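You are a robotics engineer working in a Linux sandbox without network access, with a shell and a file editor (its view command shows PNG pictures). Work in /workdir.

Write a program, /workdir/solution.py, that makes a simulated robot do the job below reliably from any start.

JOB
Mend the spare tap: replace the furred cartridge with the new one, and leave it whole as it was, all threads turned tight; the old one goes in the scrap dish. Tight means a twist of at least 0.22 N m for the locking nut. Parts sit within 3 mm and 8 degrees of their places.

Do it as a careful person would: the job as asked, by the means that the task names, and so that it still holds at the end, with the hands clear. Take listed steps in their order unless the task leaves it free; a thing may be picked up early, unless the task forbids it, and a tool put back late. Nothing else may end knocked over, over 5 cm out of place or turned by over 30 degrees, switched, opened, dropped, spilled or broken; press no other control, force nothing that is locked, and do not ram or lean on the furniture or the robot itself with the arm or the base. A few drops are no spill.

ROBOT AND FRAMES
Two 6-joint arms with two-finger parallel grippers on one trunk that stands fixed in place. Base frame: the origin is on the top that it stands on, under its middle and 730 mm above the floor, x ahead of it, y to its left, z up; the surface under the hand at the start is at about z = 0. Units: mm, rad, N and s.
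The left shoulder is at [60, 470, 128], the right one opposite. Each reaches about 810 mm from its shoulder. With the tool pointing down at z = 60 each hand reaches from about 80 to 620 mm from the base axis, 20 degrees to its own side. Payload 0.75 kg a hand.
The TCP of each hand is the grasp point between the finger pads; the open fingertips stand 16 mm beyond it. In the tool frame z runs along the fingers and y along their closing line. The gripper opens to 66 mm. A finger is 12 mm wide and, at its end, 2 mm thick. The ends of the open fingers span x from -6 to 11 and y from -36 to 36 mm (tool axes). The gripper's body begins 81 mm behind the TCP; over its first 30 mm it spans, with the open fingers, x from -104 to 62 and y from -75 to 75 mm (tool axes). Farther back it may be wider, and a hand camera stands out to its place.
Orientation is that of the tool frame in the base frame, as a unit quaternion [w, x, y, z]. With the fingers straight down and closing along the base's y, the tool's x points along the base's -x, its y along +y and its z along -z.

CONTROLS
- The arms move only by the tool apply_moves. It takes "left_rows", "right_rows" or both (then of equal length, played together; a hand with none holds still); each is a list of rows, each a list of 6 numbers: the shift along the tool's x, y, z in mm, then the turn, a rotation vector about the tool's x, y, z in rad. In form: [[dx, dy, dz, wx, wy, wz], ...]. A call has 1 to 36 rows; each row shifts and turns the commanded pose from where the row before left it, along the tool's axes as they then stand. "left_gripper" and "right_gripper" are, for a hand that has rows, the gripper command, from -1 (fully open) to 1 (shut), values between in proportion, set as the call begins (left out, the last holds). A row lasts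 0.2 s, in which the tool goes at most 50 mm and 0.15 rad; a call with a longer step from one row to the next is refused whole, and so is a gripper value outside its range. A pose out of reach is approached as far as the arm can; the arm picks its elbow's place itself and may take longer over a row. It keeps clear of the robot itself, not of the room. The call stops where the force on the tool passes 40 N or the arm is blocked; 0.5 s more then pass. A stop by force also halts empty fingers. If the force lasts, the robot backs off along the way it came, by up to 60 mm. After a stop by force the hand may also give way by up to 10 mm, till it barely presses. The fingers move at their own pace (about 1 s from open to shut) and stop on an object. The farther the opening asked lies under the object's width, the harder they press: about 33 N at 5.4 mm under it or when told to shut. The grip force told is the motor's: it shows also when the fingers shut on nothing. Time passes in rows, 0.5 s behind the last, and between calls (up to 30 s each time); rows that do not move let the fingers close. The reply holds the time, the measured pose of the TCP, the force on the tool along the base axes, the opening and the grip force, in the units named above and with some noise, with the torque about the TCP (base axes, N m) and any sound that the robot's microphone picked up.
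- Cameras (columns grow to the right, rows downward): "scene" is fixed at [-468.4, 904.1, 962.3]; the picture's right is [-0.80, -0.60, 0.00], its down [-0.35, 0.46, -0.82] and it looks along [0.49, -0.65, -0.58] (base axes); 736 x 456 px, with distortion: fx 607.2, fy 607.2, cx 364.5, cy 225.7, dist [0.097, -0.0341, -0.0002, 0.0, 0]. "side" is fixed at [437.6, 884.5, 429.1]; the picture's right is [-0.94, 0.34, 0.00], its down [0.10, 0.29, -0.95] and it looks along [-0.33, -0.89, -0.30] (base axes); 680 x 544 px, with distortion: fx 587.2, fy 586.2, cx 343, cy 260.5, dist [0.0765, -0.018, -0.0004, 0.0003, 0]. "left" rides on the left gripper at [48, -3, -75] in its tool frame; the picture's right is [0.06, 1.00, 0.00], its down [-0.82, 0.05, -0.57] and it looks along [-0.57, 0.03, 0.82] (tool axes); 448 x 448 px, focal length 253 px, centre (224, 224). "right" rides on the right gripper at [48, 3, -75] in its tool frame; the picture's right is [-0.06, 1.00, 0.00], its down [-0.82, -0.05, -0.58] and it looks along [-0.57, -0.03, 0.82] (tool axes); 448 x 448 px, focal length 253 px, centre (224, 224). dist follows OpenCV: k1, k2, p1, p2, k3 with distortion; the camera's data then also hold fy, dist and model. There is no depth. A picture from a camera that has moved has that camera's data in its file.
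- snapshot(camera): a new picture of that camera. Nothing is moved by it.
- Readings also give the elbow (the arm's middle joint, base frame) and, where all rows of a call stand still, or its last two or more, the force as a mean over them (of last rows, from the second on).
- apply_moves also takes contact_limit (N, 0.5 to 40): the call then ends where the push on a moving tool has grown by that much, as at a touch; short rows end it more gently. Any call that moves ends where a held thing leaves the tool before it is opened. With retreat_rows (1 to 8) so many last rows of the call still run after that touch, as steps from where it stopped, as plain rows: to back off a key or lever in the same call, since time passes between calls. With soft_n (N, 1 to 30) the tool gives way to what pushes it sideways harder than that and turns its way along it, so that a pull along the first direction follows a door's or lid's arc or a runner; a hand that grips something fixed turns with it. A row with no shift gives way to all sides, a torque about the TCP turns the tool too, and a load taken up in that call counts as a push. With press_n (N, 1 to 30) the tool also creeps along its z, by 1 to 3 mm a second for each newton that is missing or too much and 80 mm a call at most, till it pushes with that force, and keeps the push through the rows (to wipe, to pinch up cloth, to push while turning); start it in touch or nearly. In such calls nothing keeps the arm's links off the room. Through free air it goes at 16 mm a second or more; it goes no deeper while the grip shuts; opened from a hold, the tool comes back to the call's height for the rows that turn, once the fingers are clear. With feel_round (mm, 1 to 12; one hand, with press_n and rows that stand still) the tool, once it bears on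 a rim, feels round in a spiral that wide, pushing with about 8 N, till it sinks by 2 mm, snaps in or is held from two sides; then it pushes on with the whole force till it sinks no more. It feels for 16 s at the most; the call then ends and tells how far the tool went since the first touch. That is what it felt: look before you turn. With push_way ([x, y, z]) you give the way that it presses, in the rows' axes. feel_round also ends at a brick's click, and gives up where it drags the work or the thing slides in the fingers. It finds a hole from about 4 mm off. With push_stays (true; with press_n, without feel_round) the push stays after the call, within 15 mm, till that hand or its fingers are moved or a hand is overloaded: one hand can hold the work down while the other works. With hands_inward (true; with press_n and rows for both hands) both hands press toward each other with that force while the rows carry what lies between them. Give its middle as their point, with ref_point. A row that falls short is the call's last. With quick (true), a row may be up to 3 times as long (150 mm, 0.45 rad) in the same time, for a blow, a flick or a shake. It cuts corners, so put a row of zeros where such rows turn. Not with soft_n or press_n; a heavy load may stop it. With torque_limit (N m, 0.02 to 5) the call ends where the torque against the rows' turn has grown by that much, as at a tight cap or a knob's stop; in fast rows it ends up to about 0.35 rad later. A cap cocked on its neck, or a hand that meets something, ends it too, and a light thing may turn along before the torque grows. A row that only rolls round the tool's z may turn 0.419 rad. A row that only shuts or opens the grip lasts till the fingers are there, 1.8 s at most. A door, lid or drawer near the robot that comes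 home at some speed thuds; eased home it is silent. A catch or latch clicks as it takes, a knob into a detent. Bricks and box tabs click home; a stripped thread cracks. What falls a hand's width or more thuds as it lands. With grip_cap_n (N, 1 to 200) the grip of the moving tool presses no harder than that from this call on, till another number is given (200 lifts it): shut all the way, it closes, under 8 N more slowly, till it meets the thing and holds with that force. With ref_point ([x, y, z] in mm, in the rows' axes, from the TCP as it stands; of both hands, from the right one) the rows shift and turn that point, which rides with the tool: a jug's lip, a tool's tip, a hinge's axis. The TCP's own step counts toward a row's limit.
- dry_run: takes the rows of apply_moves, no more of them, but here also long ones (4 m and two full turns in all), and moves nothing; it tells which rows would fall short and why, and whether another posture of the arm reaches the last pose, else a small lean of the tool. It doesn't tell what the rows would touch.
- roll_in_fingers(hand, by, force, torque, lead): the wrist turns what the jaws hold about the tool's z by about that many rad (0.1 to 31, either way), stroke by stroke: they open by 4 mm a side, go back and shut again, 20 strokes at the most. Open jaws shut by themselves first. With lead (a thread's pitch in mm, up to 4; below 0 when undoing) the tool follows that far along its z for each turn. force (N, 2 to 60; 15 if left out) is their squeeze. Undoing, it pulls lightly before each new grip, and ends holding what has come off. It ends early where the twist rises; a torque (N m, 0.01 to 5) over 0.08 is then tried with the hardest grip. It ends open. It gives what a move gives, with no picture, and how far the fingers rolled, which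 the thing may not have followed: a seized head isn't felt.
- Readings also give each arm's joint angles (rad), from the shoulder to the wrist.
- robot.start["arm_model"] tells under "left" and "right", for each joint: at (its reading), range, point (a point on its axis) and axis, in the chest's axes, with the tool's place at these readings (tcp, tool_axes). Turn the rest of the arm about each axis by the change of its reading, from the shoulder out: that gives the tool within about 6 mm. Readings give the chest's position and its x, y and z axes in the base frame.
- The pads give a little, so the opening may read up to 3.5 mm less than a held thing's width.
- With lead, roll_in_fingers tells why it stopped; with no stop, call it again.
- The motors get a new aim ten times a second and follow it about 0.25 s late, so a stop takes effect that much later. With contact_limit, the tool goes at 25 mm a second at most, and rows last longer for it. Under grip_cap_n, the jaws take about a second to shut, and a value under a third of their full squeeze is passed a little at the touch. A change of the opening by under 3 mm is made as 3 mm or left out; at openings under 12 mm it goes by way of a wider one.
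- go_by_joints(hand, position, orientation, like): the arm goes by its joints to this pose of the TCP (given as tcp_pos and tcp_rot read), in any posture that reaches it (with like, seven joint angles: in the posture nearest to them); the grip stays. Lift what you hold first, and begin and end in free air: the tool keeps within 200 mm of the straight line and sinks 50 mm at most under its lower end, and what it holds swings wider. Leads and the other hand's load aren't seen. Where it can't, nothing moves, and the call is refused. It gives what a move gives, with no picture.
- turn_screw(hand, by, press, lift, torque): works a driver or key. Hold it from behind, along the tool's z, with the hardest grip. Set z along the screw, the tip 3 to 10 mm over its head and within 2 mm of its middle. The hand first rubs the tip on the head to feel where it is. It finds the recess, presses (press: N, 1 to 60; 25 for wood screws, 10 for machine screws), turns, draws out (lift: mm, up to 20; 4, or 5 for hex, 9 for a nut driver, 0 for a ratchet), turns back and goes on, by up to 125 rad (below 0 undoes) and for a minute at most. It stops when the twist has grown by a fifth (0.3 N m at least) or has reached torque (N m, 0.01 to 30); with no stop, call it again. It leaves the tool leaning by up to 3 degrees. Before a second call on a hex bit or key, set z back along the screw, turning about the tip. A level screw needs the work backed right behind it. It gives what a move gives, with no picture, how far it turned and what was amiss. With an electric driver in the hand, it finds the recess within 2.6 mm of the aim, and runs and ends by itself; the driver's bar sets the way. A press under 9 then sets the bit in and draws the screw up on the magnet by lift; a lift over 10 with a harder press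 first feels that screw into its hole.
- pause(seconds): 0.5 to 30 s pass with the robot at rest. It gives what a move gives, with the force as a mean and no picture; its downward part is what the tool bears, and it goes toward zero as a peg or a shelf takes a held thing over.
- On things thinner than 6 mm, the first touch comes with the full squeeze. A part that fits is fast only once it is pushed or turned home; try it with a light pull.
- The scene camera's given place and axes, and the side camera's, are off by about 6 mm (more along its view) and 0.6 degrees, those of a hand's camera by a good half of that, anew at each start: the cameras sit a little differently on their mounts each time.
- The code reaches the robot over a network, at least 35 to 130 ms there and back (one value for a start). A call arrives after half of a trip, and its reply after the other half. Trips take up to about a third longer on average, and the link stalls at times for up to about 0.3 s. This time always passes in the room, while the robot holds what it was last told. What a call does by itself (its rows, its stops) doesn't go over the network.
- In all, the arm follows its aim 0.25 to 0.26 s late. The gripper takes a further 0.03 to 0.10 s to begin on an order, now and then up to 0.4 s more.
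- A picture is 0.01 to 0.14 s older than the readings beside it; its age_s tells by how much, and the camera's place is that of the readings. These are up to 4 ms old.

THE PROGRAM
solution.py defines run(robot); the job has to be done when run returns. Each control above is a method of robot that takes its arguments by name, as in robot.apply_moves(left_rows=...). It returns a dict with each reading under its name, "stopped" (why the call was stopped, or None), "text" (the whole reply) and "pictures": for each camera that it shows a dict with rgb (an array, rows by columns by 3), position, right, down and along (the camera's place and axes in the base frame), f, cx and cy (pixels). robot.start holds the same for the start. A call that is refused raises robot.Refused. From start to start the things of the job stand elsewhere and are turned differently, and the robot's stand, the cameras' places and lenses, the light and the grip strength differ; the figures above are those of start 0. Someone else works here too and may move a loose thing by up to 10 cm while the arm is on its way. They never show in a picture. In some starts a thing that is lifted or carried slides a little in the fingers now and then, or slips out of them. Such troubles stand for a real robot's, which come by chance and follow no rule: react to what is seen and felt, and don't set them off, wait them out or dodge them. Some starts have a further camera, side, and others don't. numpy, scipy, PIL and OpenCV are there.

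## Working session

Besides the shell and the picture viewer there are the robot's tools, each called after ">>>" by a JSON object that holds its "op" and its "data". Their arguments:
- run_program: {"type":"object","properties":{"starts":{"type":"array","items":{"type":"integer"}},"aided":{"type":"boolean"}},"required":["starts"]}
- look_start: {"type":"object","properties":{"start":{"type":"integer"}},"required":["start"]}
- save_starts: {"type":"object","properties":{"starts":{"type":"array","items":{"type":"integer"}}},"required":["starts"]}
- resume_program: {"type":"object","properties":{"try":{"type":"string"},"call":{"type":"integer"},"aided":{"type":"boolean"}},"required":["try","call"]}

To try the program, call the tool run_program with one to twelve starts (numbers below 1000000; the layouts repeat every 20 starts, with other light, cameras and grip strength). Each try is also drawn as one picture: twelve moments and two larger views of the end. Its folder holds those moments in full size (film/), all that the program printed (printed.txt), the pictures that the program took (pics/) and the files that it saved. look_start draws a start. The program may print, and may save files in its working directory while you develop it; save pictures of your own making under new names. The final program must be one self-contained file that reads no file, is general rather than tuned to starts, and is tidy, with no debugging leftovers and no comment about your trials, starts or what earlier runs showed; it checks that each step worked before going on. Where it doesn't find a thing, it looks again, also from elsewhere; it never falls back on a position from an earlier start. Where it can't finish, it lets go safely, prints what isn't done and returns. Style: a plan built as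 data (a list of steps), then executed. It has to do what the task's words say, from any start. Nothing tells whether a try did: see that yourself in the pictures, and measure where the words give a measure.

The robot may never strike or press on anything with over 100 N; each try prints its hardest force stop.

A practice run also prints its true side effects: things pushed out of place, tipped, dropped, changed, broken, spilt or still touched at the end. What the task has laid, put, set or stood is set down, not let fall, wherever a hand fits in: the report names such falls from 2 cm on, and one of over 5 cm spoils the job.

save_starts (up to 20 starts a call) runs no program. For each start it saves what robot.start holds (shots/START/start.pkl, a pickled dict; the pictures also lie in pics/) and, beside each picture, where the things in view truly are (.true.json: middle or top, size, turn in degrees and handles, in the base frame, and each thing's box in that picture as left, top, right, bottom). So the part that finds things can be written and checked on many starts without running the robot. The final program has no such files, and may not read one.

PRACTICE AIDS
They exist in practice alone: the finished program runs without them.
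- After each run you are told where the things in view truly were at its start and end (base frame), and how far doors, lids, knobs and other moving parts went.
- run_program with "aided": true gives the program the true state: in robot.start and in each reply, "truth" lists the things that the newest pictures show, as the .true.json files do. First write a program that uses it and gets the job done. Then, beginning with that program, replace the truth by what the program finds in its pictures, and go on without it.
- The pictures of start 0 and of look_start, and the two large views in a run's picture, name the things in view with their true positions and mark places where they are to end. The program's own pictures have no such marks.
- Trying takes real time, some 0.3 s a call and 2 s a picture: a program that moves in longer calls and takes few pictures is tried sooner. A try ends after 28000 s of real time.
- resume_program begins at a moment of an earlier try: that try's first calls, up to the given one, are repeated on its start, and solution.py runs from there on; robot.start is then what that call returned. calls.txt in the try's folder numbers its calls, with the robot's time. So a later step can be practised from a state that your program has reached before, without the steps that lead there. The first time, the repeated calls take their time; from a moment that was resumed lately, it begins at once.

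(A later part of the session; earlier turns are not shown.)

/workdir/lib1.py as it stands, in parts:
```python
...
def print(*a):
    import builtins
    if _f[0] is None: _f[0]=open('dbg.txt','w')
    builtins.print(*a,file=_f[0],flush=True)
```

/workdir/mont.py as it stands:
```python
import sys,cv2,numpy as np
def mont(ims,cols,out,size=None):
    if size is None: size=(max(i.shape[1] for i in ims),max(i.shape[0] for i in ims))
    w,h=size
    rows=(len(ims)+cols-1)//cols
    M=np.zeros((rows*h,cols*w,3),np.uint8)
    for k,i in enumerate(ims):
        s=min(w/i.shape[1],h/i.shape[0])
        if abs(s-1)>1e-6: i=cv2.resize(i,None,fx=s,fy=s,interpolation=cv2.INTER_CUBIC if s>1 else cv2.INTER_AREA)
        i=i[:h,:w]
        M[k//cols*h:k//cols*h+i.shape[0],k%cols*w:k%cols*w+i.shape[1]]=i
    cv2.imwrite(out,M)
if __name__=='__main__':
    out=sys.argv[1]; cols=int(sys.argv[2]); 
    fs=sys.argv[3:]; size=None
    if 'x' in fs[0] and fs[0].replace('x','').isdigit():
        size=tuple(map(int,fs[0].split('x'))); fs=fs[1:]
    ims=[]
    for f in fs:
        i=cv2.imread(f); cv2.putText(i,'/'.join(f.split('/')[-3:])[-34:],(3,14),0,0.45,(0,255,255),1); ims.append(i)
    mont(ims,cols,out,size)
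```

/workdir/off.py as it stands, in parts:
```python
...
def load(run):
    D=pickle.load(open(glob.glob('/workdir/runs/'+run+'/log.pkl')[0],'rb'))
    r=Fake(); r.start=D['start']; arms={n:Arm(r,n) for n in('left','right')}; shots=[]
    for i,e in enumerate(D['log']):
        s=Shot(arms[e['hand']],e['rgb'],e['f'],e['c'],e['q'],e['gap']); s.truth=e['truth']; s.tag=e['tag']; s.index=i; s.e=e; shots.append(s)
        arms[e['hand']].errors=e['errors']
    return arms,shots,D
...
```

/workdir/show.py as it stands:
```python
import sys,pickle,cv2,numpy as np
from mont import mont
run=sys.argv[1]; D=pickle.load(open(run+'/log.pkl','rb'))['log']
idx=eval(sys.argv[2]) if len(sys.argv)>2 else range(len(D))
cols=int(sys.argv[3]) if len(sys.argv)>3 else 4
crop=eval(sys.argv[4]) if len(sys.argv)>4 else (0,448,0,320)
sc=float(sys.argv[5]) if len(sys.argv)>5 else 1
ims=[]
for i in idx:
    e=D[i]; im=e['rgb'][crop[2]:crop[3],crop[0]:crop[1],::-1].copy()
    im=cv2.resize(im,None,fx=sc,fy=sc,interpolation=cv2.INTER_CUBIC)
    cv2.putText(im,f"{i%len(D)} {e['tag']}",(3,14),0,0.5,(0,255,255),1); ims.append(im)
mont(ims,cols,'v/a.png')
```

View /workdir/v/a.png

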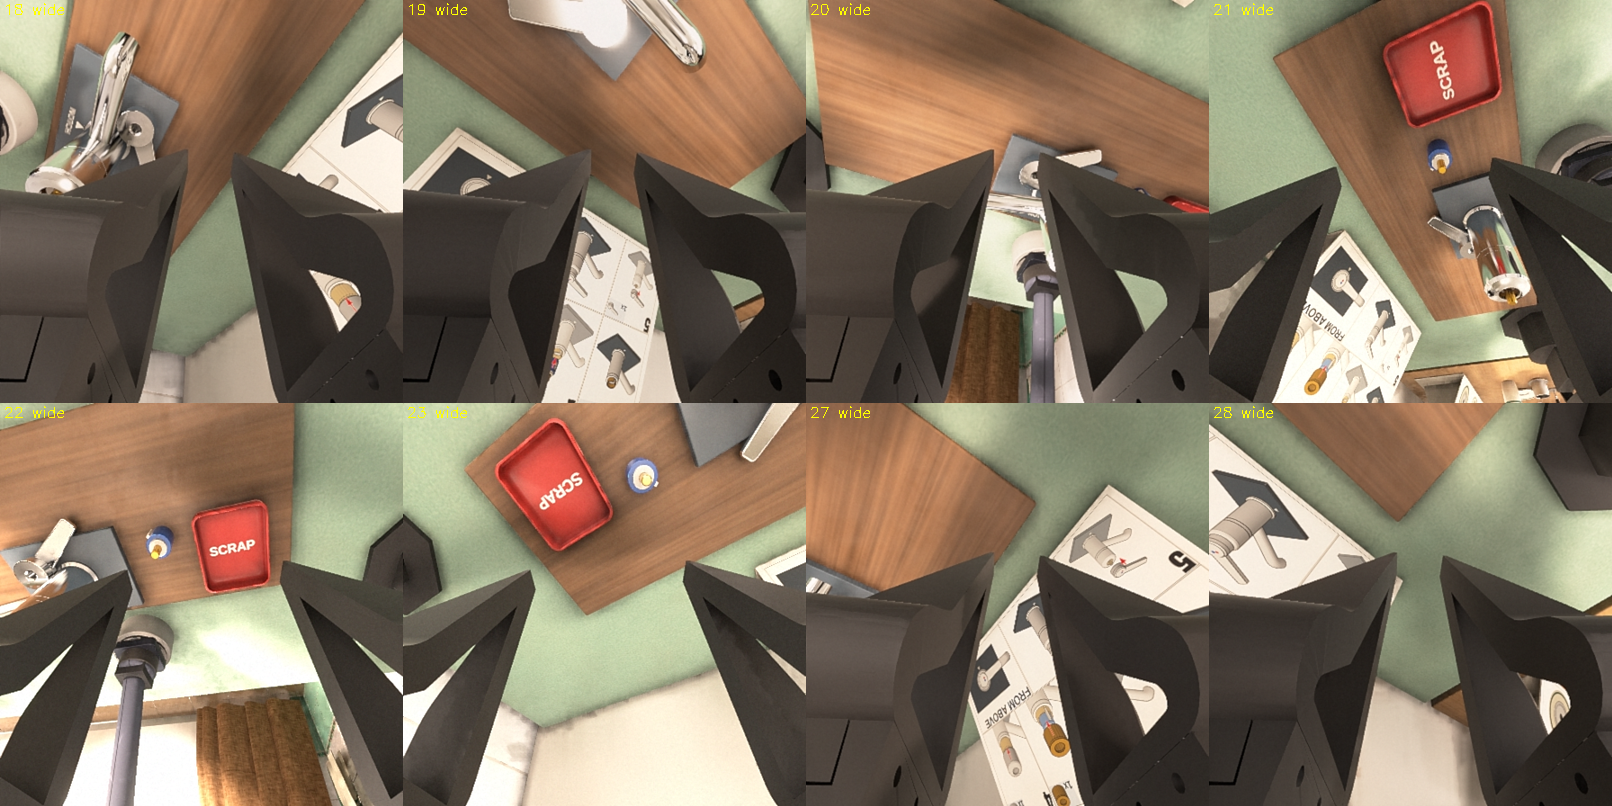

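```bash
cd /workdir && python3 - <<'E'
import pickle,numpy as np
np.set_printoptions(precision=1,suppress=True,linewidth=200)
D=pickle.load(open('runs/022_start41/log.pkl','rb'))
for s in D['steps']:
    if 220<s['t']<290 and s['hand']=='left': print(s['t'],s['lag'][:,0]*1e3,(s['q']-s['goal'])*1e3,np.degrees(s['q'][5]).round())
E
grep -n -A12 'above nut | nut 0.45' runs/022_start41/dbg.txt | cut -c1-260; awk '$1>=118 && $1<=132' runs/022_start41/calls.txt | cut -c1-200
```

```text
223.4 [  1.6 -10.    3.    2.1  -1.3  -1.7] [ 0.1 -0.3  4.1  0.3 -0.8 -3.3] 159.0
225.6 [  1.6 -10.    3.    2.1  -1.3  -1.7] [-0.1  0.7  3.6  0.3 -1.   0.2] 159.0
232.2 [  1.6 -10.4   1.5   2.1  -0.9  -1.7] [ 0.2 -0.2  3.   0.1 -1.2  0.1] 159.0
237.7 [  1.6 -10.4   1.5   2.1  -0.9  -1.7] [-1.9 -6.  10.4  5.3 -5.4 -5.3] 1.0
240.6 [ 2.5 -6.  -3.6  2.1  1.   0.2] [-0.3  1.5  6.5  2.2 -1.1 -1. ] 1.0
247.9 [ 2.8 -7.4 -9.6  1.   1.9  0.8] [  0.6 -10.9  -1.    2.1  -4.1  -1.1] 67.0
249.3 [ 2.3  3.3 -8.6  0.2  5.2  1.5] [ 0.2 11.  -0.7  1.9  3.2 -3.2] 66.0
250.6 [ 2.2 -2.3 -8.3 -0.4  3.7  1.5] [ 0.   8.5 -0.7  1.3 -1.5 -3.3] 66.0
252.0 [ 2.2 -5.4 -8.3 -0.4  4.2  2.9] [ 0.3  1.8  3.5  1.6 -4.1  3.4] 67.0
254.5 [ 2.2 -5.9 -8.3 -0.5  4.   1.7] [ 1.3 -0.2  3.2  2.   0.5 -0.7] 67.0
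255.9 [  1.7  -5.8 -10.2  -0.5   3.9   1.7] [ 1.  -0.1 -7.4  0.9  0.9 -0.8] 67.0
257.3 [ 1.4 -5.8 -7.  -0.8  3.9  1.7] [-2.2 -0.6  2.8  3.6 -1.9 -5.1] 67.0
272.0 [ 1.9 -5.8 -7.8 -0.8  3.9  1.7] [  2.3  -1.3  -2.2   8.3 -11.7   5.9] -10.0
278.3 [ 1.9 -4.7 -6.5 -0.8  9.1 -0.8] [ 4.6 -4.8 -8.9  3.2 -4.4  7. ] 67.0
279.6 [ 0.1 -1.7 -2.6 -2.  10.6 -3. ] [ 4.9  4.3 -2.9  2.  -2.   1.7] 67.0
281.0 [-1.5 -3.5 -1.7 -2.6 11.2 -3.5] [ 4.   2.7  2.5  2.3 -1.6  2.2] 67.0
282.4 [-2.5 -4.4 -2.4 -2.6 11.6 -3.5] [ 2.1  0.9  1.9  1.7 -2.1 -0.6] 67.0
284.9 [-3.  -4.6 -2.9 -3.  11.9 -3.4] [ 1.4  2.2 -4.1  1.4 -1.6  3.5] 69.0
286.2 [-3.4 -6.3 -0.9 -3.  12.5 -4.4] [ 1.4  2.3 -4.2  1.2  5.1  3.5] 69.0
287.6 [-3.8 -7.4  0.5 -3.  11.1 -5.3] [ 1.4  1.2  1.1 -0.8 -4.9  3.6] 69.0
288.9 [-4.1 -7.7  0.2 -3.  12.4 -6.1] [ 0.7  1.  -0.5  2.  -0.1  2. ] 69.0
101:POSE 24 above nut | nut 0.45 [247.7  42.9 123. ] err [-0.4  0.1  0. ] yaw 0.0 tilt 0.0/0
102-tap [247.7  42.9  -0.5] [ -0.1   0.  123. ]
103-l t 178.7 n 3 to [247.7  42.9 146.5] e [-0.3  0.1  0.1] [-0.   0.1 -0.2] F [ 0.6  0.  -2. ] gap 65.5
104-shut 43.7 p [248.1  42.9 146.1] F [ 3.1 -3.1  0.8]
105-stroke [248.   42.9 147.2] 43.7 -0.02
106-shut 44.3 p [247.9  43.5 147. ] F [ 0.3  0.4 -0.3]
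107-stroke [247.7  43.4 148.3] 44.3 -0.07
108-shut 44.5 p [247.8  43.  148.1] F [ 2.3 -3.6  0.7]
109-stroke [247.8  42.9 149.2] 44.5 -0.02
110-shut 44.5 p [247.9  42.9 148.9] F [ 1.4  0.6 -0.8]
111-stroke [248.1  43.  149.4] 44.5 0.01
112-pull 7.930191683050452 [-0.9  2.5 -3.1]
113-l t 225.6 n 1 to [247.7  42.9 169.3] e [ 0.2 -0.5  1.4] [-0.2 -0.1 -0. ] F [ 1.8 -3.1 -1.3] gap 44.5
--
128:POSE 27 above nut | nut 0.45 [247.2  42.9 127.9] err [-0.9  0.   0.9] yaw 166.2 tilt 0.0/0
129-tap [247.5  42.9  -0.3] [ -0.3   0.  127.9]
130-l t 257.3 n 3 to [247.2  42.9 151.4] e [-0.2 -0.4  0.5] [ 0.1 -0.2  0.1] F [ 1.6 -5.1  1.3] gap 66.1
131-shut 44.3 p [247.2  43.5 150.9] F [ 1.8 -3.   0.3]
132-STOP stopped in row 8 (left hand): the held thing left the tool; the commanded pose is now the measured one 266.0
133-TROUBLE stopped in row 8 (left hand): the held thing left the tool; the commanded pose is now the measured one [('bring', 1040), ('pick', 1241), ('unscrew', 1368), ('roll', 363), ('send', 280)] 126
134-bear 0 at [256.3  58.9 161.4] F [-1.  11.6 -5.3] gap 0.0
135-l t 272.0 n 1 to [273.   69.6 203. ] e [ 1.2  3.6 -1.1] [ 1.  -0.  -0.2] F [ 3.2 -4.4  1.5] gap 19.1
136-===== unscrew the locking nut 129
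137-ease 1.0
138-ROUTE nut tap -> board left [-0.  0.] [285.2 261.9  15. ] -0.26770598863651646
139-l t 282.4 n 4 to [247.2  42.9 184.9] e [1.2 0.6 1. ] [-0.  -0.1  0.2] F [ 1.2 -1.5 -0.4] gap 63.9
140-follow 121 121 [ 0.9 -0.6  1.5]
118 252.0 s apply_moves
119 252.1 s snapshot
120 254.5 s apply_moves
121 255.9 s apply_moves
122 257.3 s apply_moves
123 259.9 s apply_moves
124 261.7 s apply_moves
125 263.5 s apply_moves
126 266.0 s apply_moves
127 266.8 s apply_moves
128 269.4 s apply_moves
129 272.0 s apply_moves
130 274.3 s apply_moves
131 278.3 s apply_moves
132 279.6 s apply_moves
```

```bash
cd /workdir && for s in 44 46; do echo "## $s"; sed -n '/===== fit the new/,/===== screw/p' runs/022_start$s/dbg.txt | grep -Ev '^ease|^rib|^bear 0|^shut' | cut -c1-140; done
```

```text
## 44
===== fit the new cartridge 138
ROUTE new cartridge board -> tap right [30. 15.] [147.7  47.  111. ] 0.23827957535424577
r t 311.4 n 1 to [128.7 -77.3 107. ] e [-0.8 -0.7  1.3] [ 0.4 -0.1  0.1] F [0.9 5.7 1.2] gap 49.4
POSE 30 above new cartridge | new cartridge 0.50 [127.9 -77.9  15. ] err [-0.4  0.8  0. ] yaw 118.4 tilt 0.0/0
r t 319.8 n 5 to [127.9 -77.9  56. ] e [-0.7  0.3  0.3] [-0.1  0.1 -0.1] F [ 0.3  0.8 -0.9] gap 49.4
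r t 324.0 n 1 to [128.7 -78.4 186. ] e [0.7 1.3 3.5] [ 0.3 -0.2 -0.1] F [-0.9 -0.1 -4.5] gap 28.3
r t 328.9 n 1 to [178.8  -6.4 186. ] e [ 2.3  0.2 -0.2] [0.2 0.  0.2] F [-0.7 -9.8 -5.4] gap 28.3
follow 73 65 [ 0.1  0.5 -0.1]
neck 0.41 [147.7  47.3   0. ]
tap [147.7  47.5   0.2] [ 0.  -0.2  0. ]
r t 331.2 n 1 to [147.7  47.3 186. ] e [-1.  -0.2  2.5] [ 0.1 -0.2 -0. ] F [-0.2 -6.1 -4.6] gap 28.3
POSE 32 held new cartridge | new cartridge 0.38 [149.   47.8 144.7] err [-0.6 -0.   1.7] yaw 118.9 tilt 0.8/0
in hand [0.7 0.7 2.3] [ 0.5 -0.9 -0. ]
r t 337.8 n 4 to [147.6  46.9 173.7] e [0.  0.1 0.1] [ 0.  -0.  -0.1] F [0.8 2.5 0.1] gap 28.3
lower 129 [-0.2  0.2  0.4] [0.7 3.6 1.2]
lower 123 [-0.4 -0.1 -0.4] [ 1.2 10.4  3.3]
lower 117 [-0.1  0.4  4.7] [-0.3  6.8  5.7]
bear -2.5 at [147.5  47.3 160.3] F [-1.1  4.5 10.1] gap 28.3
short 10.6
STIR 1.2 [0.3 0.7 2.6] [ 1.4 13.5 10.3]
lower 116 [0.4 0.5 5.3] [-0.4 11.9  7.6]
bear -2.5 at [147.9  47.3 160.4] F [ 0.5 -4.3  3. ] gap 28.3
short 10.7
STIR 2.0 [0.5 0.5 2.3] [-0.3 14.1 11.5]
lower 116 [0.3 0.3 5.3] [ 1.3 12.6 10.6]
bear -2.5 at [147.8  47.3 160.4] F [0.3 7.5 9.7] gap 28.3
short 10.7
STIR 3.0 [0.7 0.2 2.7] [ 0.6 -4.8 -3.1]
lower 116 [0.5 0.4 5.4] [ 0.6 -0.2  1.3]
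bear -2.5 at [147.9  47.3 160.5] F [ 0.1 -9.1  2. ] gap 28.3
short 10.8
STIR 2.0 [0.6 0.2 2.5] [ 1.6 15.8 10.4]
lower 116 [0.6 0.4 5.4] [ 0.5 -0.4  0.6]
bear -2.5 at [148.1  47.4 160.6] F [-0.5 -8.3  0.9] gap 28.3
short 10.9
STIR 1.2 [0.5 0.4 2.5] [1.  7.1 4.8]
lower 116 [0.5 0.4 5.2] [ 1.1 14.7 10.1]
bear -2.5 at [148.   47.4 160.6] F [-0.3  1.8  6.8] gap 28.3
short 10.8
TROUBLE the new cartridge does not go home [('bring', 1042), ('mount', 1302), ('insert', 1333)] 177
r t 395.8 n 1 to [147.9  47.3 183.7] e [1.3 0.4 1.2] [0.2 0.  0.1] F [  0.  -11.8  -8.3] gap 28.3
r t 401.2 n 2 to [153.5 -74.5  88.7] e [-0.6  0.6  0.5] [-0.  -0.  -0.2] F [ 0.5  0.9 -1.3] gap 28.3
POSE 34 held new cartridge | new cartridge 0.34 [154.6 -74.5  49.4] err [-0.5  0.7  2.4] yaw 118.1 tilt 0.4/1
in hand [0.  0.1 0.3] [ 0.2 -0.4  0. ]
r t 403.8 n 1 to [153.8 -74.4  69.5] e [-0.1  0.9 -0.8] [ 0.1 -0.  -0. ] F [-1.1  1.5  0.6] gap 28.3
lower 26 [0.7 0.4 1.2] [ 0.9 -1.2 -1.1]
lower 19 [1.5 0.8 1.4] [-0.9 -0.2 -1.4]
lower 13 [2.4 0.5 4.4] [ 0.  -1.7  3. ]
r t 413.9 n 1 to [154.6 -73.9 107. ] e [-0.3  1.2  1.8] [-0.1  0.1 -0.3] F [-0.3  4.9 -1.4] gap 49.4
POSE 35 left new cartridge | new cartridge 0.60 [156.6 -73.2  15. ] err [0.5 0.1 0. ] yaw 117.9 tilt 0.0/0
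===== fit the new cartridge 190
r t 418.1 n 1 to [149.7 -94.9 240. ] e [ 0.9  0.3 -1.1] [-0.3 -0.1 -0.3] F [-1.4 -4.1 -5.5] gap 49.4
r t 422.3 n 1 to [179.2 -76.1 240. ] e [0.  0.2 0.9] [ 0.1 -0.1 -0.1] F [0.7 4.  0.3] gap 49.4
r t 429.3 n 1 to [136.4 -62.6 240. ] e [ 0.1 -0.1  0.1] [-0.1 -0.1  0. ] F [0.8 3.2 1.7] gap 49.4
find 38 new cartridge 0.51 [155.5 -73.8  15. ]
r t 434.3 n 1 to [155.5 -73.8 107. ] e [-0.7 -0.1 -2. ] [-0.1 -0.   0.2] F [-1.1  2.6 -1. ] gap 49.4
POSE 39 inspect new cartridge | new cartridge 0.51 [156.3 -72.9  15. ] err [0.2 0.3 0. ] yaw 117.9 tilt 0.0/0
r t 442.1 n 1 to [155.5 -73.8 107. ] e [-0.7 -1.3 -0.1] [-0.3 -0.   0. ] F [-1.1 -3.6 -1.4] gap 66.0
POSE 40 inspect new cartridge | new cartridge 0.54 [155.8 -74.2  15. ] err [-0.3 -0.9  0. ] yaw -3.8 tilt 0.0/0
ROUTE new cartridge board -> tap right [-30.   0.] [147.7  47.3 111. ] 0.18816230891253916
r t 448.2 n 1 to [155.8 -74.2 107. ] e [ 1.  -0.5  0.7] [ 0.   0.1 -0. ] F [0.9 7.6 2.5] gap 49.0
POSE 41 above new cartridge | new cartridge 0.53 [156.3 -73.9  15. ] err [ 0.2 -0.7  0. ] yaw -8.1 tilt 0.0/0
r t 453.9 n 3 to [156.3 -73.9  56. ] e [ 0.3 -0.2  0.6] [ 0.1 -0.1  0.1] F [-0.9  1.1 -0.7] gap 49.0
r t 458.1 n 1 to [156.1 -74.5 186. ] e [0.6 1.6 1.6] [ 0.4 -0.1 -0.1] F [-0.8 -1.8 -4.3] gap 28.3
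r t 466.0 n 1 to [128.5 -13.9 186. ] e [ 0.7 -0.2  0.8] [ 0.  -0.1 -0.3] F [-0.4 -7.  -4.3] gap 28.3
follow 72 60 [ 0.2 -0.2 -0. ]
neck 0.44 [147.3  47.    0. ]
tap [147.9  47.1   0.2] [-0.7 -0.1  0. ]
r t 468.6 n 1 to [147.3  47.  186. ] e [ 1.7 -0.7  0.9] [ 0.1 -0.  -0.2] F [ 2.3 14.4  4.8] gap 28.3
POSE 43 held new cartridge | new cartridge 0.47 [145.4  48.1 145.2] err [0.7 0.6 0.2] yaw -0.1 tilt 0.4/0
in hand [0.2 0.3 1.4] [0.3 0.4 7.8]
r t 476.8 n 5 to [146.7  46.9 174.6] e [-0.5  0.3 -0.3] [0.  0.1 0.1] F [ -1.7 -14.7  -8.9] gap 28.3
lower 129 [ 0.8  0.5 -2.6] [ 3.6 22.9  5.5]
lower 123 [ 0.7  0.4 -0. ] [-1.  -5.3 -4.1]
lower 117 [ 0.8  0.7 -0.9] [ 1.7 12.9  2.4]
lower 111 [0.9 0.1 0.8] [-0.7 -6.8 -5.9]
bear -2.5 at [147.7  47.1 151.3] F [ 2.1 16.6 15.3] gap 28.3
short 0.6
r t 490.9 n 1 to [148.3  47.7 203. ] e [-0.1  0.9 -4. ] [-0.4  0.1  0. ] F [ 3.3 10.9  5.9] gap 49.4
POSE 45 left new cartridge | new cartridge 0.52 [148.5  47.1 112.1] err [0.7 0.7 1.1] yaw -10.1 tilt 0.0/0
sits (array([1.2, 0.2, 1.1]), np.float64(-10.0))
===== screw the locking nut on tight 229
## 46
===== fit the new cartridge 149
ROUTE new cartridge board -> tap right [-0.  0.] [132.4  41.3 111. ] -1.1789757780394685
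r t 337.7 n 2 to [ 191.7 -100.9  107. ] e [ 0.2 -0.   0.8] [ 0.1 -0.2 -0.1] F [ 2.8 11.6  1.8] gap 48.8
POSE 32 above new cartridge | new cartridge 0.49 [ 191.7 -101.5   15. ] err [ 0.7 -0.4  0. ] yaw -0.7 tilt 0.0/0
r t 341.9 n 2 to [ 191.7 -101.5   56. ] e [-0.5  0.3  0.6] [ 0.2 -0.2  0.1] F [3.  7.1 2.3] gap 48.8
r t 348.1 n 2 to [ 191.9 -102.9  186. ] e [ 0.6 -0.3 -1.4] [ 0. -0. -0.] F [-2.  -7.  -6.9] gap 28.8
r t 351.9 n 1 to [144.8 -21.6 186. ] e [-0.3 -0.4 -3.5] [-0.3  0.2  0.4] F [ -2.7 -13.2  -7.9] gap 28.8
follow 76 73 [ 0.9 -0.4 -0. ]
neck 0.48 [132.3  40.7   0. ]
tap [133.4  41.   -1.2] [-1.1 -0.2  0. ]
r t 354.5 n 1 to [132.3  40.7 186. ] e [-0.8 -1.1 -0.8] [ 0.2  0.1 -0.4] F [-0.6 -7.5 -3.5] gap 28.8
POSE 34 held new cartridge | new cartridge 0.45 [130.6  41.4 148.2] err [-0.1  0.5  1.2] yaw -0.4 tilt 0.2/1
in hand [-2.4  0.1  2.7] [ 0.   0.2 -0.6]
r t 362.6 n 5 to [134.5  40.7 173.3] e [-0.5  0.  -1.9] [-0.1  0.2  0.1] F [ -2.1 -15.6  -8.6] gap 28.8
lower 130 [0.7 1.  3.1] [ 2.9 18.9  5.6]
lower 124 [0.8 1.3 5.5] [ 3.1 21.1 12.7]
bear -2.5 at [135.3  43.3 169.2] F [ 0.  -5.4 -0.1] gap 28.8
short 19.9
STIR 1.2 [2.  0.4 3.1] [-1.  -3.2 -2.9]
lower 126 [0.9 1.2 4.7] [ 1.7 12.7  3. ]
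bear -2.5 at [135.9  42.2 169.7] F [ -1.7 -17.2  -6. ] gap 28.8
short 20.4
STIR 2.0 [0.  0.3 5.6] [ 2.5 17.   5.5]
lower 129 [0.2 0.3 4. ] [ 1.2  4.8 -0.2]
lower 123 [0.5 0.7 4.4] [ 1.9 17.7  6.2]
lower 117 [0.7 0.3 1.5] [-0.1 -4.  -4.3]
lower 111 [0.5 0.8 3. ] [1.  8.1 2. ]
bear -2.5 at [135.2  41.3 153. ] F [ -2.9 -19.4  -5.3] gap 28.8
short 3.7
STIR 3.0 [0.3 0.3 5.2] [-0.8 -7.4 -3.6]
lower 111 [0.6 0.7 6.4] [ 0.4 -6.2 -3.3]
bear -2.5 at [135.1  41.6 156. ] F [ -3.1 -17.8  -4.5] gap 28.8
short 6.7
STIR 2.0 [1.1 0.7 3.3] [1.4 9.4 1.2]
lower 115 [0.7 0.7 3.8] [ 3.3 16.4  5.9]
lower 111 [1.1 0.9 4.5] [ 2.5 16.3  5.4]
bear -2.5 at [135.5  41.5 156.1] F [ -3.8 -26.7  -8.6] gap 28.8
short 6.8
STIR 1.2 [0.5 0.8 5. ] [-1.5 -6.5 -3.9]
lower 116 [0.6 1.  6.3] [1.  4.2 1.2]
bear -2.5 at [135.4  41.6 162. ] F [ -3.6 -24.9  -8.8] gap 28.8
short 12.7
TROUBLE the new cartridge does not go home [('bring', 1042), ('mount', 1302), ('insert', 1333)] 191
r t 428.5 n 1 to [135.2  41.5 183.4] e [-0.3  0.6 -6.5] [-0.3  0.2  0. ] F [ -2.4 -20.  -10.1] gap 28.8
r t 433.9 n 2 to [138.  -79.3  88.3] e [0.6 0.7 2.5] [ 0.2 -0.  -0.2] F [0.6 7.3 0.8] gap 28.8
POSE 36 held new cartridge | new cartridge 0.44 [135.3 -79.2  47.6] err [1.1 1.  0.6] yaw 0.6 tilt 0.3/1
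in hand [-0.1  0.3 -0.1] [0.  0.2 1.3]
r t 436.5 n 1 to [138.  -79.6  69.4] e [-0.3 -0.9 -1.1] [-0.   0.1 -0. ] F [1.8 6.5 0.6] gap 28.8
lower 26 [0.2 0.6 1.2] [0.9 8.3 1.2]
lower 19 [ 0.1 -0.1  0.6] [0.8 3.9 1.5]
lower 13 [0.4 0.6 2.9] [1.8 6.7 4.1]
r t 449.0 n 2 to [138.4 -79.  107. ] e [ 0.9  1.3 -0.7] [-0.1  0.  -0.1] F [-1.2 -8.1 -5.6] gap 48.8
POSE 37 left new cartridge | new cartridge 0.57 [136.3 -78.5  15. ] err [1.1 0.7 0. ] yaw 0.1 tilt 0.0/0
===== fit the new cartridge 205
r t 453.5 n 1 to [ 130.5 -100.5  240. ] e [1.3 0.5 1.1] [-0.   0.1 -0.1] F [-2.3 -6.1 -7.5] gap 48.8
r t 457.7 n 1 to [159.  -80.5 240. ] e [ 0.4 -1.8 -2.3] [-0.2  0.  -0.3] F [ -2.3 -10.1  -8.9] gap 48.8
find 39 new cartridge 0.5 [134.7 -78.8  15. ]
r t 462.7 n 1 to [134.7 -78.8 107. ] e [-2.5 -2.  -3.9] [-0.3  0.2  0.1] F [2.  6.5 2.4] gap 48.8
POSE 40 inspect new cartridge | new cartridge 0.54 [136.5 -78.6  15. ] err [1.2 0.6 0. ] yaw 0.1 tilt 0.0/0
r t 470.4 n 1 to [134.7 -78.8 107. ] e [ 0.2  0.  -0.3] [-0.1  0.1  0.1] F [3.6 8.8 2.9] gap 65.8
POSE 41 inspect new cartridge | new cartridge 0.55 [135.8 -78.6  15. ] err [0.6 0.6 0. ] yaw 0.1 tilt 0.0/0
r t 482.2 n 1 to [134.7 -78.8 107. ] e [ 1.4  1.4 -0.3] [ 0.1 -0.2 -0.3] F [0.  9.2 5. ] gap 65.8
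POSE 42 inspect new cartridge | new cartridge 0.55 [136.2 -78.9  15. ] err [1.  0.3 0. ] yaw 0.4 tilt 0.0/0
ROUTE new cartridge board -> tap right [-0.  0.] [132.3  40.7 111. ] -1.1835675146723144
r t 489.1 n 1 to [136.2 -78.9 107. ] e [-0.7 -0.3 -1.9] [-0.2  0.1  0.1] F [-0.9  2.7  1.3] gap 48.8
POSE 43 above new cartridge | new cartridge 0.58 [136.5 -78.7  15. ] err [1.3 0.6 0. ] yaw 0.3 tilt 0.0/0
r t 497.7 n 5 to [136.5 -78.7  56. ] e [0.1 1.4 1.6] [ 0.1 -0.  -0. ] F [ 2.3  4.6 -0.3] gap 48.8
r t 502.1 n 1 to [136.1 -80.3 186. ] e [ 1.  -0.2  3.4] [ 0.4 -0.1 -0.3] F [-0.2  1.3 -2.1] gap 28.5
r t 504.2 n 1 to [144.7 -22.2 186. ] e [0.3 0.6 0.7] [ 0.3 -0.1 -0.3] F [ -2.2 -12.4  -7.6] gap 28.5
follow 69 68 [ 1.   0.5 -0.1]
neck 0.48 [132.3  41.1   0. ]
tap [133.3  41.2  -1.3] [-1.  -0.1  0. ]
r t 508.0 n 2 to [132.3  41.1 186. ] e [ 0.5 -1.   1.4] [-0.1  0.1 -0.1] F [ 2.3 17.9  7.5] gap 28.5
POSE 45 held new cartridge | new cartridge 0.43 [132.5  42.4 145.4] err [0.8 0.6 1.4] yaw 0.7 tilt 0.8/0
in hand [0.7 0.2 2.1] [ 0.  -0.7 -6.3]
r t 516.7 n 5 to [132.1  40.9 173.9] e [-0.2  0.9 -0.5] [0.1 0.  0.1] F [ -1.7 -16.3  -8.9] gap 28.5
lower 129 [0.5 0.8 3.6] [ 3.1 17.9  6.4]
lower 123 [0.3 0.9 6.3] [0.  5.6 1.8]
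bear -2.5 at [132.4  41.6 168.3] F [ -3.5 -21.   -6.6] gap 28.5
short 18.4
STIR 1.2 [0.2 0.2 4.1] [-1.6 -7.2 -3.5]
lower 126 [0.3 0.5 5.1] [ 1.4 11.3  6.1]
bear -2.5 at [132.8  41.5 169.7] F [ -2.6 -11.9  -3.5] gap 28.5
short 19.8
STIR 2.0 [-0.5 -0.5  4.3] [1.9 7.7 2.3]
lower 127 [-0.1  0.   3.1] [ 1.9 13.6  4.9]
lower 122 [-0.1  0.4  4.1] [-1.2 -6.  -4.5]
lower 116 [0.7 0.8 3.6] [ 2.3 16.7  5.1]
lower 111 [0.9 0.9 4.1] [ 0.6 11.8  3.3]
bear -2.5 at [133.1  41.7 153.9] F [-1.8 -7.3 -1.3] gap 28.5
short 4.0
STIR 3.0 [ 0.5 -0.3  3. ] [ -2.  -16.   -7.5]
lower 111 [0.7 0.4 3.8] [1.6 8.5 1.8]
bear -2.5 at [133.1  41.1 153. ] F [ -3.  -16.3  -4.4] gap 28.5
short 3.1
r t 564.3 n 1 to [133.2  41.6 203. ] e [-0.  -0.4 -5.5] [-0.3  0.1  0. ] F [-1.2 -7.7 -4.6] gap 48.5
POSE 47 left new cartridge | new cartridge 0.55 [133.1  41.  110.1] err [ 0.4  0.2 -0.9] yaw 0.6 tilt 0.0/0
sits (array([ 0.8, -0.1, -0.9]), np.float64(-1.2))
===== screw the locking nut on tight 260
```

```bash
cd /workdir && python3 - <<'E'
import pickle,numpy as np
np.set_printoptions(precision=1,suppress=True,linewidth=200)
D=pickle.load(open('runs/022_start46/log.pkl','rb'))
for s in D['steps']:
    if 350<s['t']<400 and s['hand']=='right': print(s['t'],int(s['learn']),'sag',s['lag'][1:3,0]*1e3,'band',s['lag'][1:3,1]*1e3,'way',s['way'][1:3],'move',(s['goal']-s['q0'])[1:3]*1e3,'err',(s['q']-s['goal'])[[1,2,4]]*1e3,'aim-q',(s['aim']-s['q'])[1:3]*1e3,s['q'][1:3])
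E
python3 show.py runs/022_start44 '[16,30,32,39,40,41,43,45]' 4 '(144,304,20,220)' 2.4
```

```text
351.9 1 sag [-8.  -9.2] band [16.6 -5.6] way [ 1. -1.] move [ 220.8 -313.5] err [-3.3 -6.7  3.5] aim-q [12.   3.1] [0.4 1.2]
354.5 1 sag [-4.6 -2.9] band [16.7 -5.7] way [ 1. -1.] move [ 272.8 -438.4] err [ 11.8 -23.5  14.5] aim-q [ 0.2 26.2] [0.7 0.7]
356.9 1 sag [-16.3  19.4] band [16.7 -5.7] way [-1.  1.] move [-21.4  82.7] err [ 4.   9.3 -5. ] aim-q [-36.9   4.5] [0.6 0.8]
358.3 1 sag [-19.4  13.8] band [16.9 -6.7] way [-1. -1.] move [-4.  -9.3] err [ 0.5 12.7 -8.5] aim-q [-36.8   7.8] [0.6 0.8]
359.8 1 sag [-19.6   8.8] band [16.9 -5.4] way [ 0. -1.] move [ -0.5 -12.7] err [-0.3 13.1 -8.5] aim-q [-19.4   1.1] [0.6 0.8]
361.2 1 sag [-19.6   4.9] band [16.9 -4.4] way [ 0. -1.] move [  0.3 -13.1] err [-0.5  6.2 -3.4] aim-q [-19.2   3.2] [0.6 0.8]
362.6 1 sag [-19.6   3.3] band [16.9 -4.1] way [ 0. -1.] move [ 0.5 -6.2] err [-1.2 -4.3  2.9] aim-q [-18.5  11.7] [0.6 0.8]
364.8 0 sag [-19.6   3.9] band [16.9 -4.3] way [-1.  1.] move [-1.8 24.7] err [  1.7 -13.4   5.8] aim-q [-38.2  13. ] [0.6 0.8]
367.1 0 sag [-19.6   3.9] band [16.9 -4.3] way [-1.  1.] move [-4.9 40.5] err [ -1.9 -15.2   5.7] aim-q [-34.7  14.8] [0.6 0.9]
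373.9 0 sag [-19.6   3.9] band [16.9 -4.3] way [-1.  1.] move [-3.3 14. ] err [-2.1 -6.7  1.6] aim-q [-34.4   6.4] [0.6 0.9]
375.7 0 sag [-19.6   3.9] band [16.9 -4.3] way [1. 1.] move [ 1.1 15.2] err [ -1.1 -13.8   4.8] aim-q [-1.6 13.5] [0.6 0.9]
382.4 0 sag [-19.6   3.9] band [16.9 -4.3] way [-1.  1.] move [2.  4.8] err [-7.1 -6.5  2.5] aim-q [-29.5   6.1] [0.6 0.8]
384.2 0 sag [-19.6   3.9] band [16.9 -4.3] way [1. 1.] move [6.9 7.6] err [-2.4 -9.2  5.5] aim-q [-0.4  8.9] [0.6 0.8]
386.5 0 sag [-19.6   3.9] band [16.9 -4.3] way [0. 1.] move [-0.4 33.7] err [-2.8 -9.7  3.9] aim-q [-16.8   9.3] [0.6 0.9]
388.9 0 sag [-19.6   3.9] band [16.9 -4.3] way [1. 1.] move [ 0.8 32.9] err [-1.  -3.1  0.4] aim-q [-1.8  2.8] [0.6 0.9]
391.0 0 sag [-19.6   3.9] band [16.9 -4.3] way [0. 1.] move [-0.4 25.1] err [-0.3 -9.4  4.2] aim-q [-19.3   9. ] [0.6 0.9]
```

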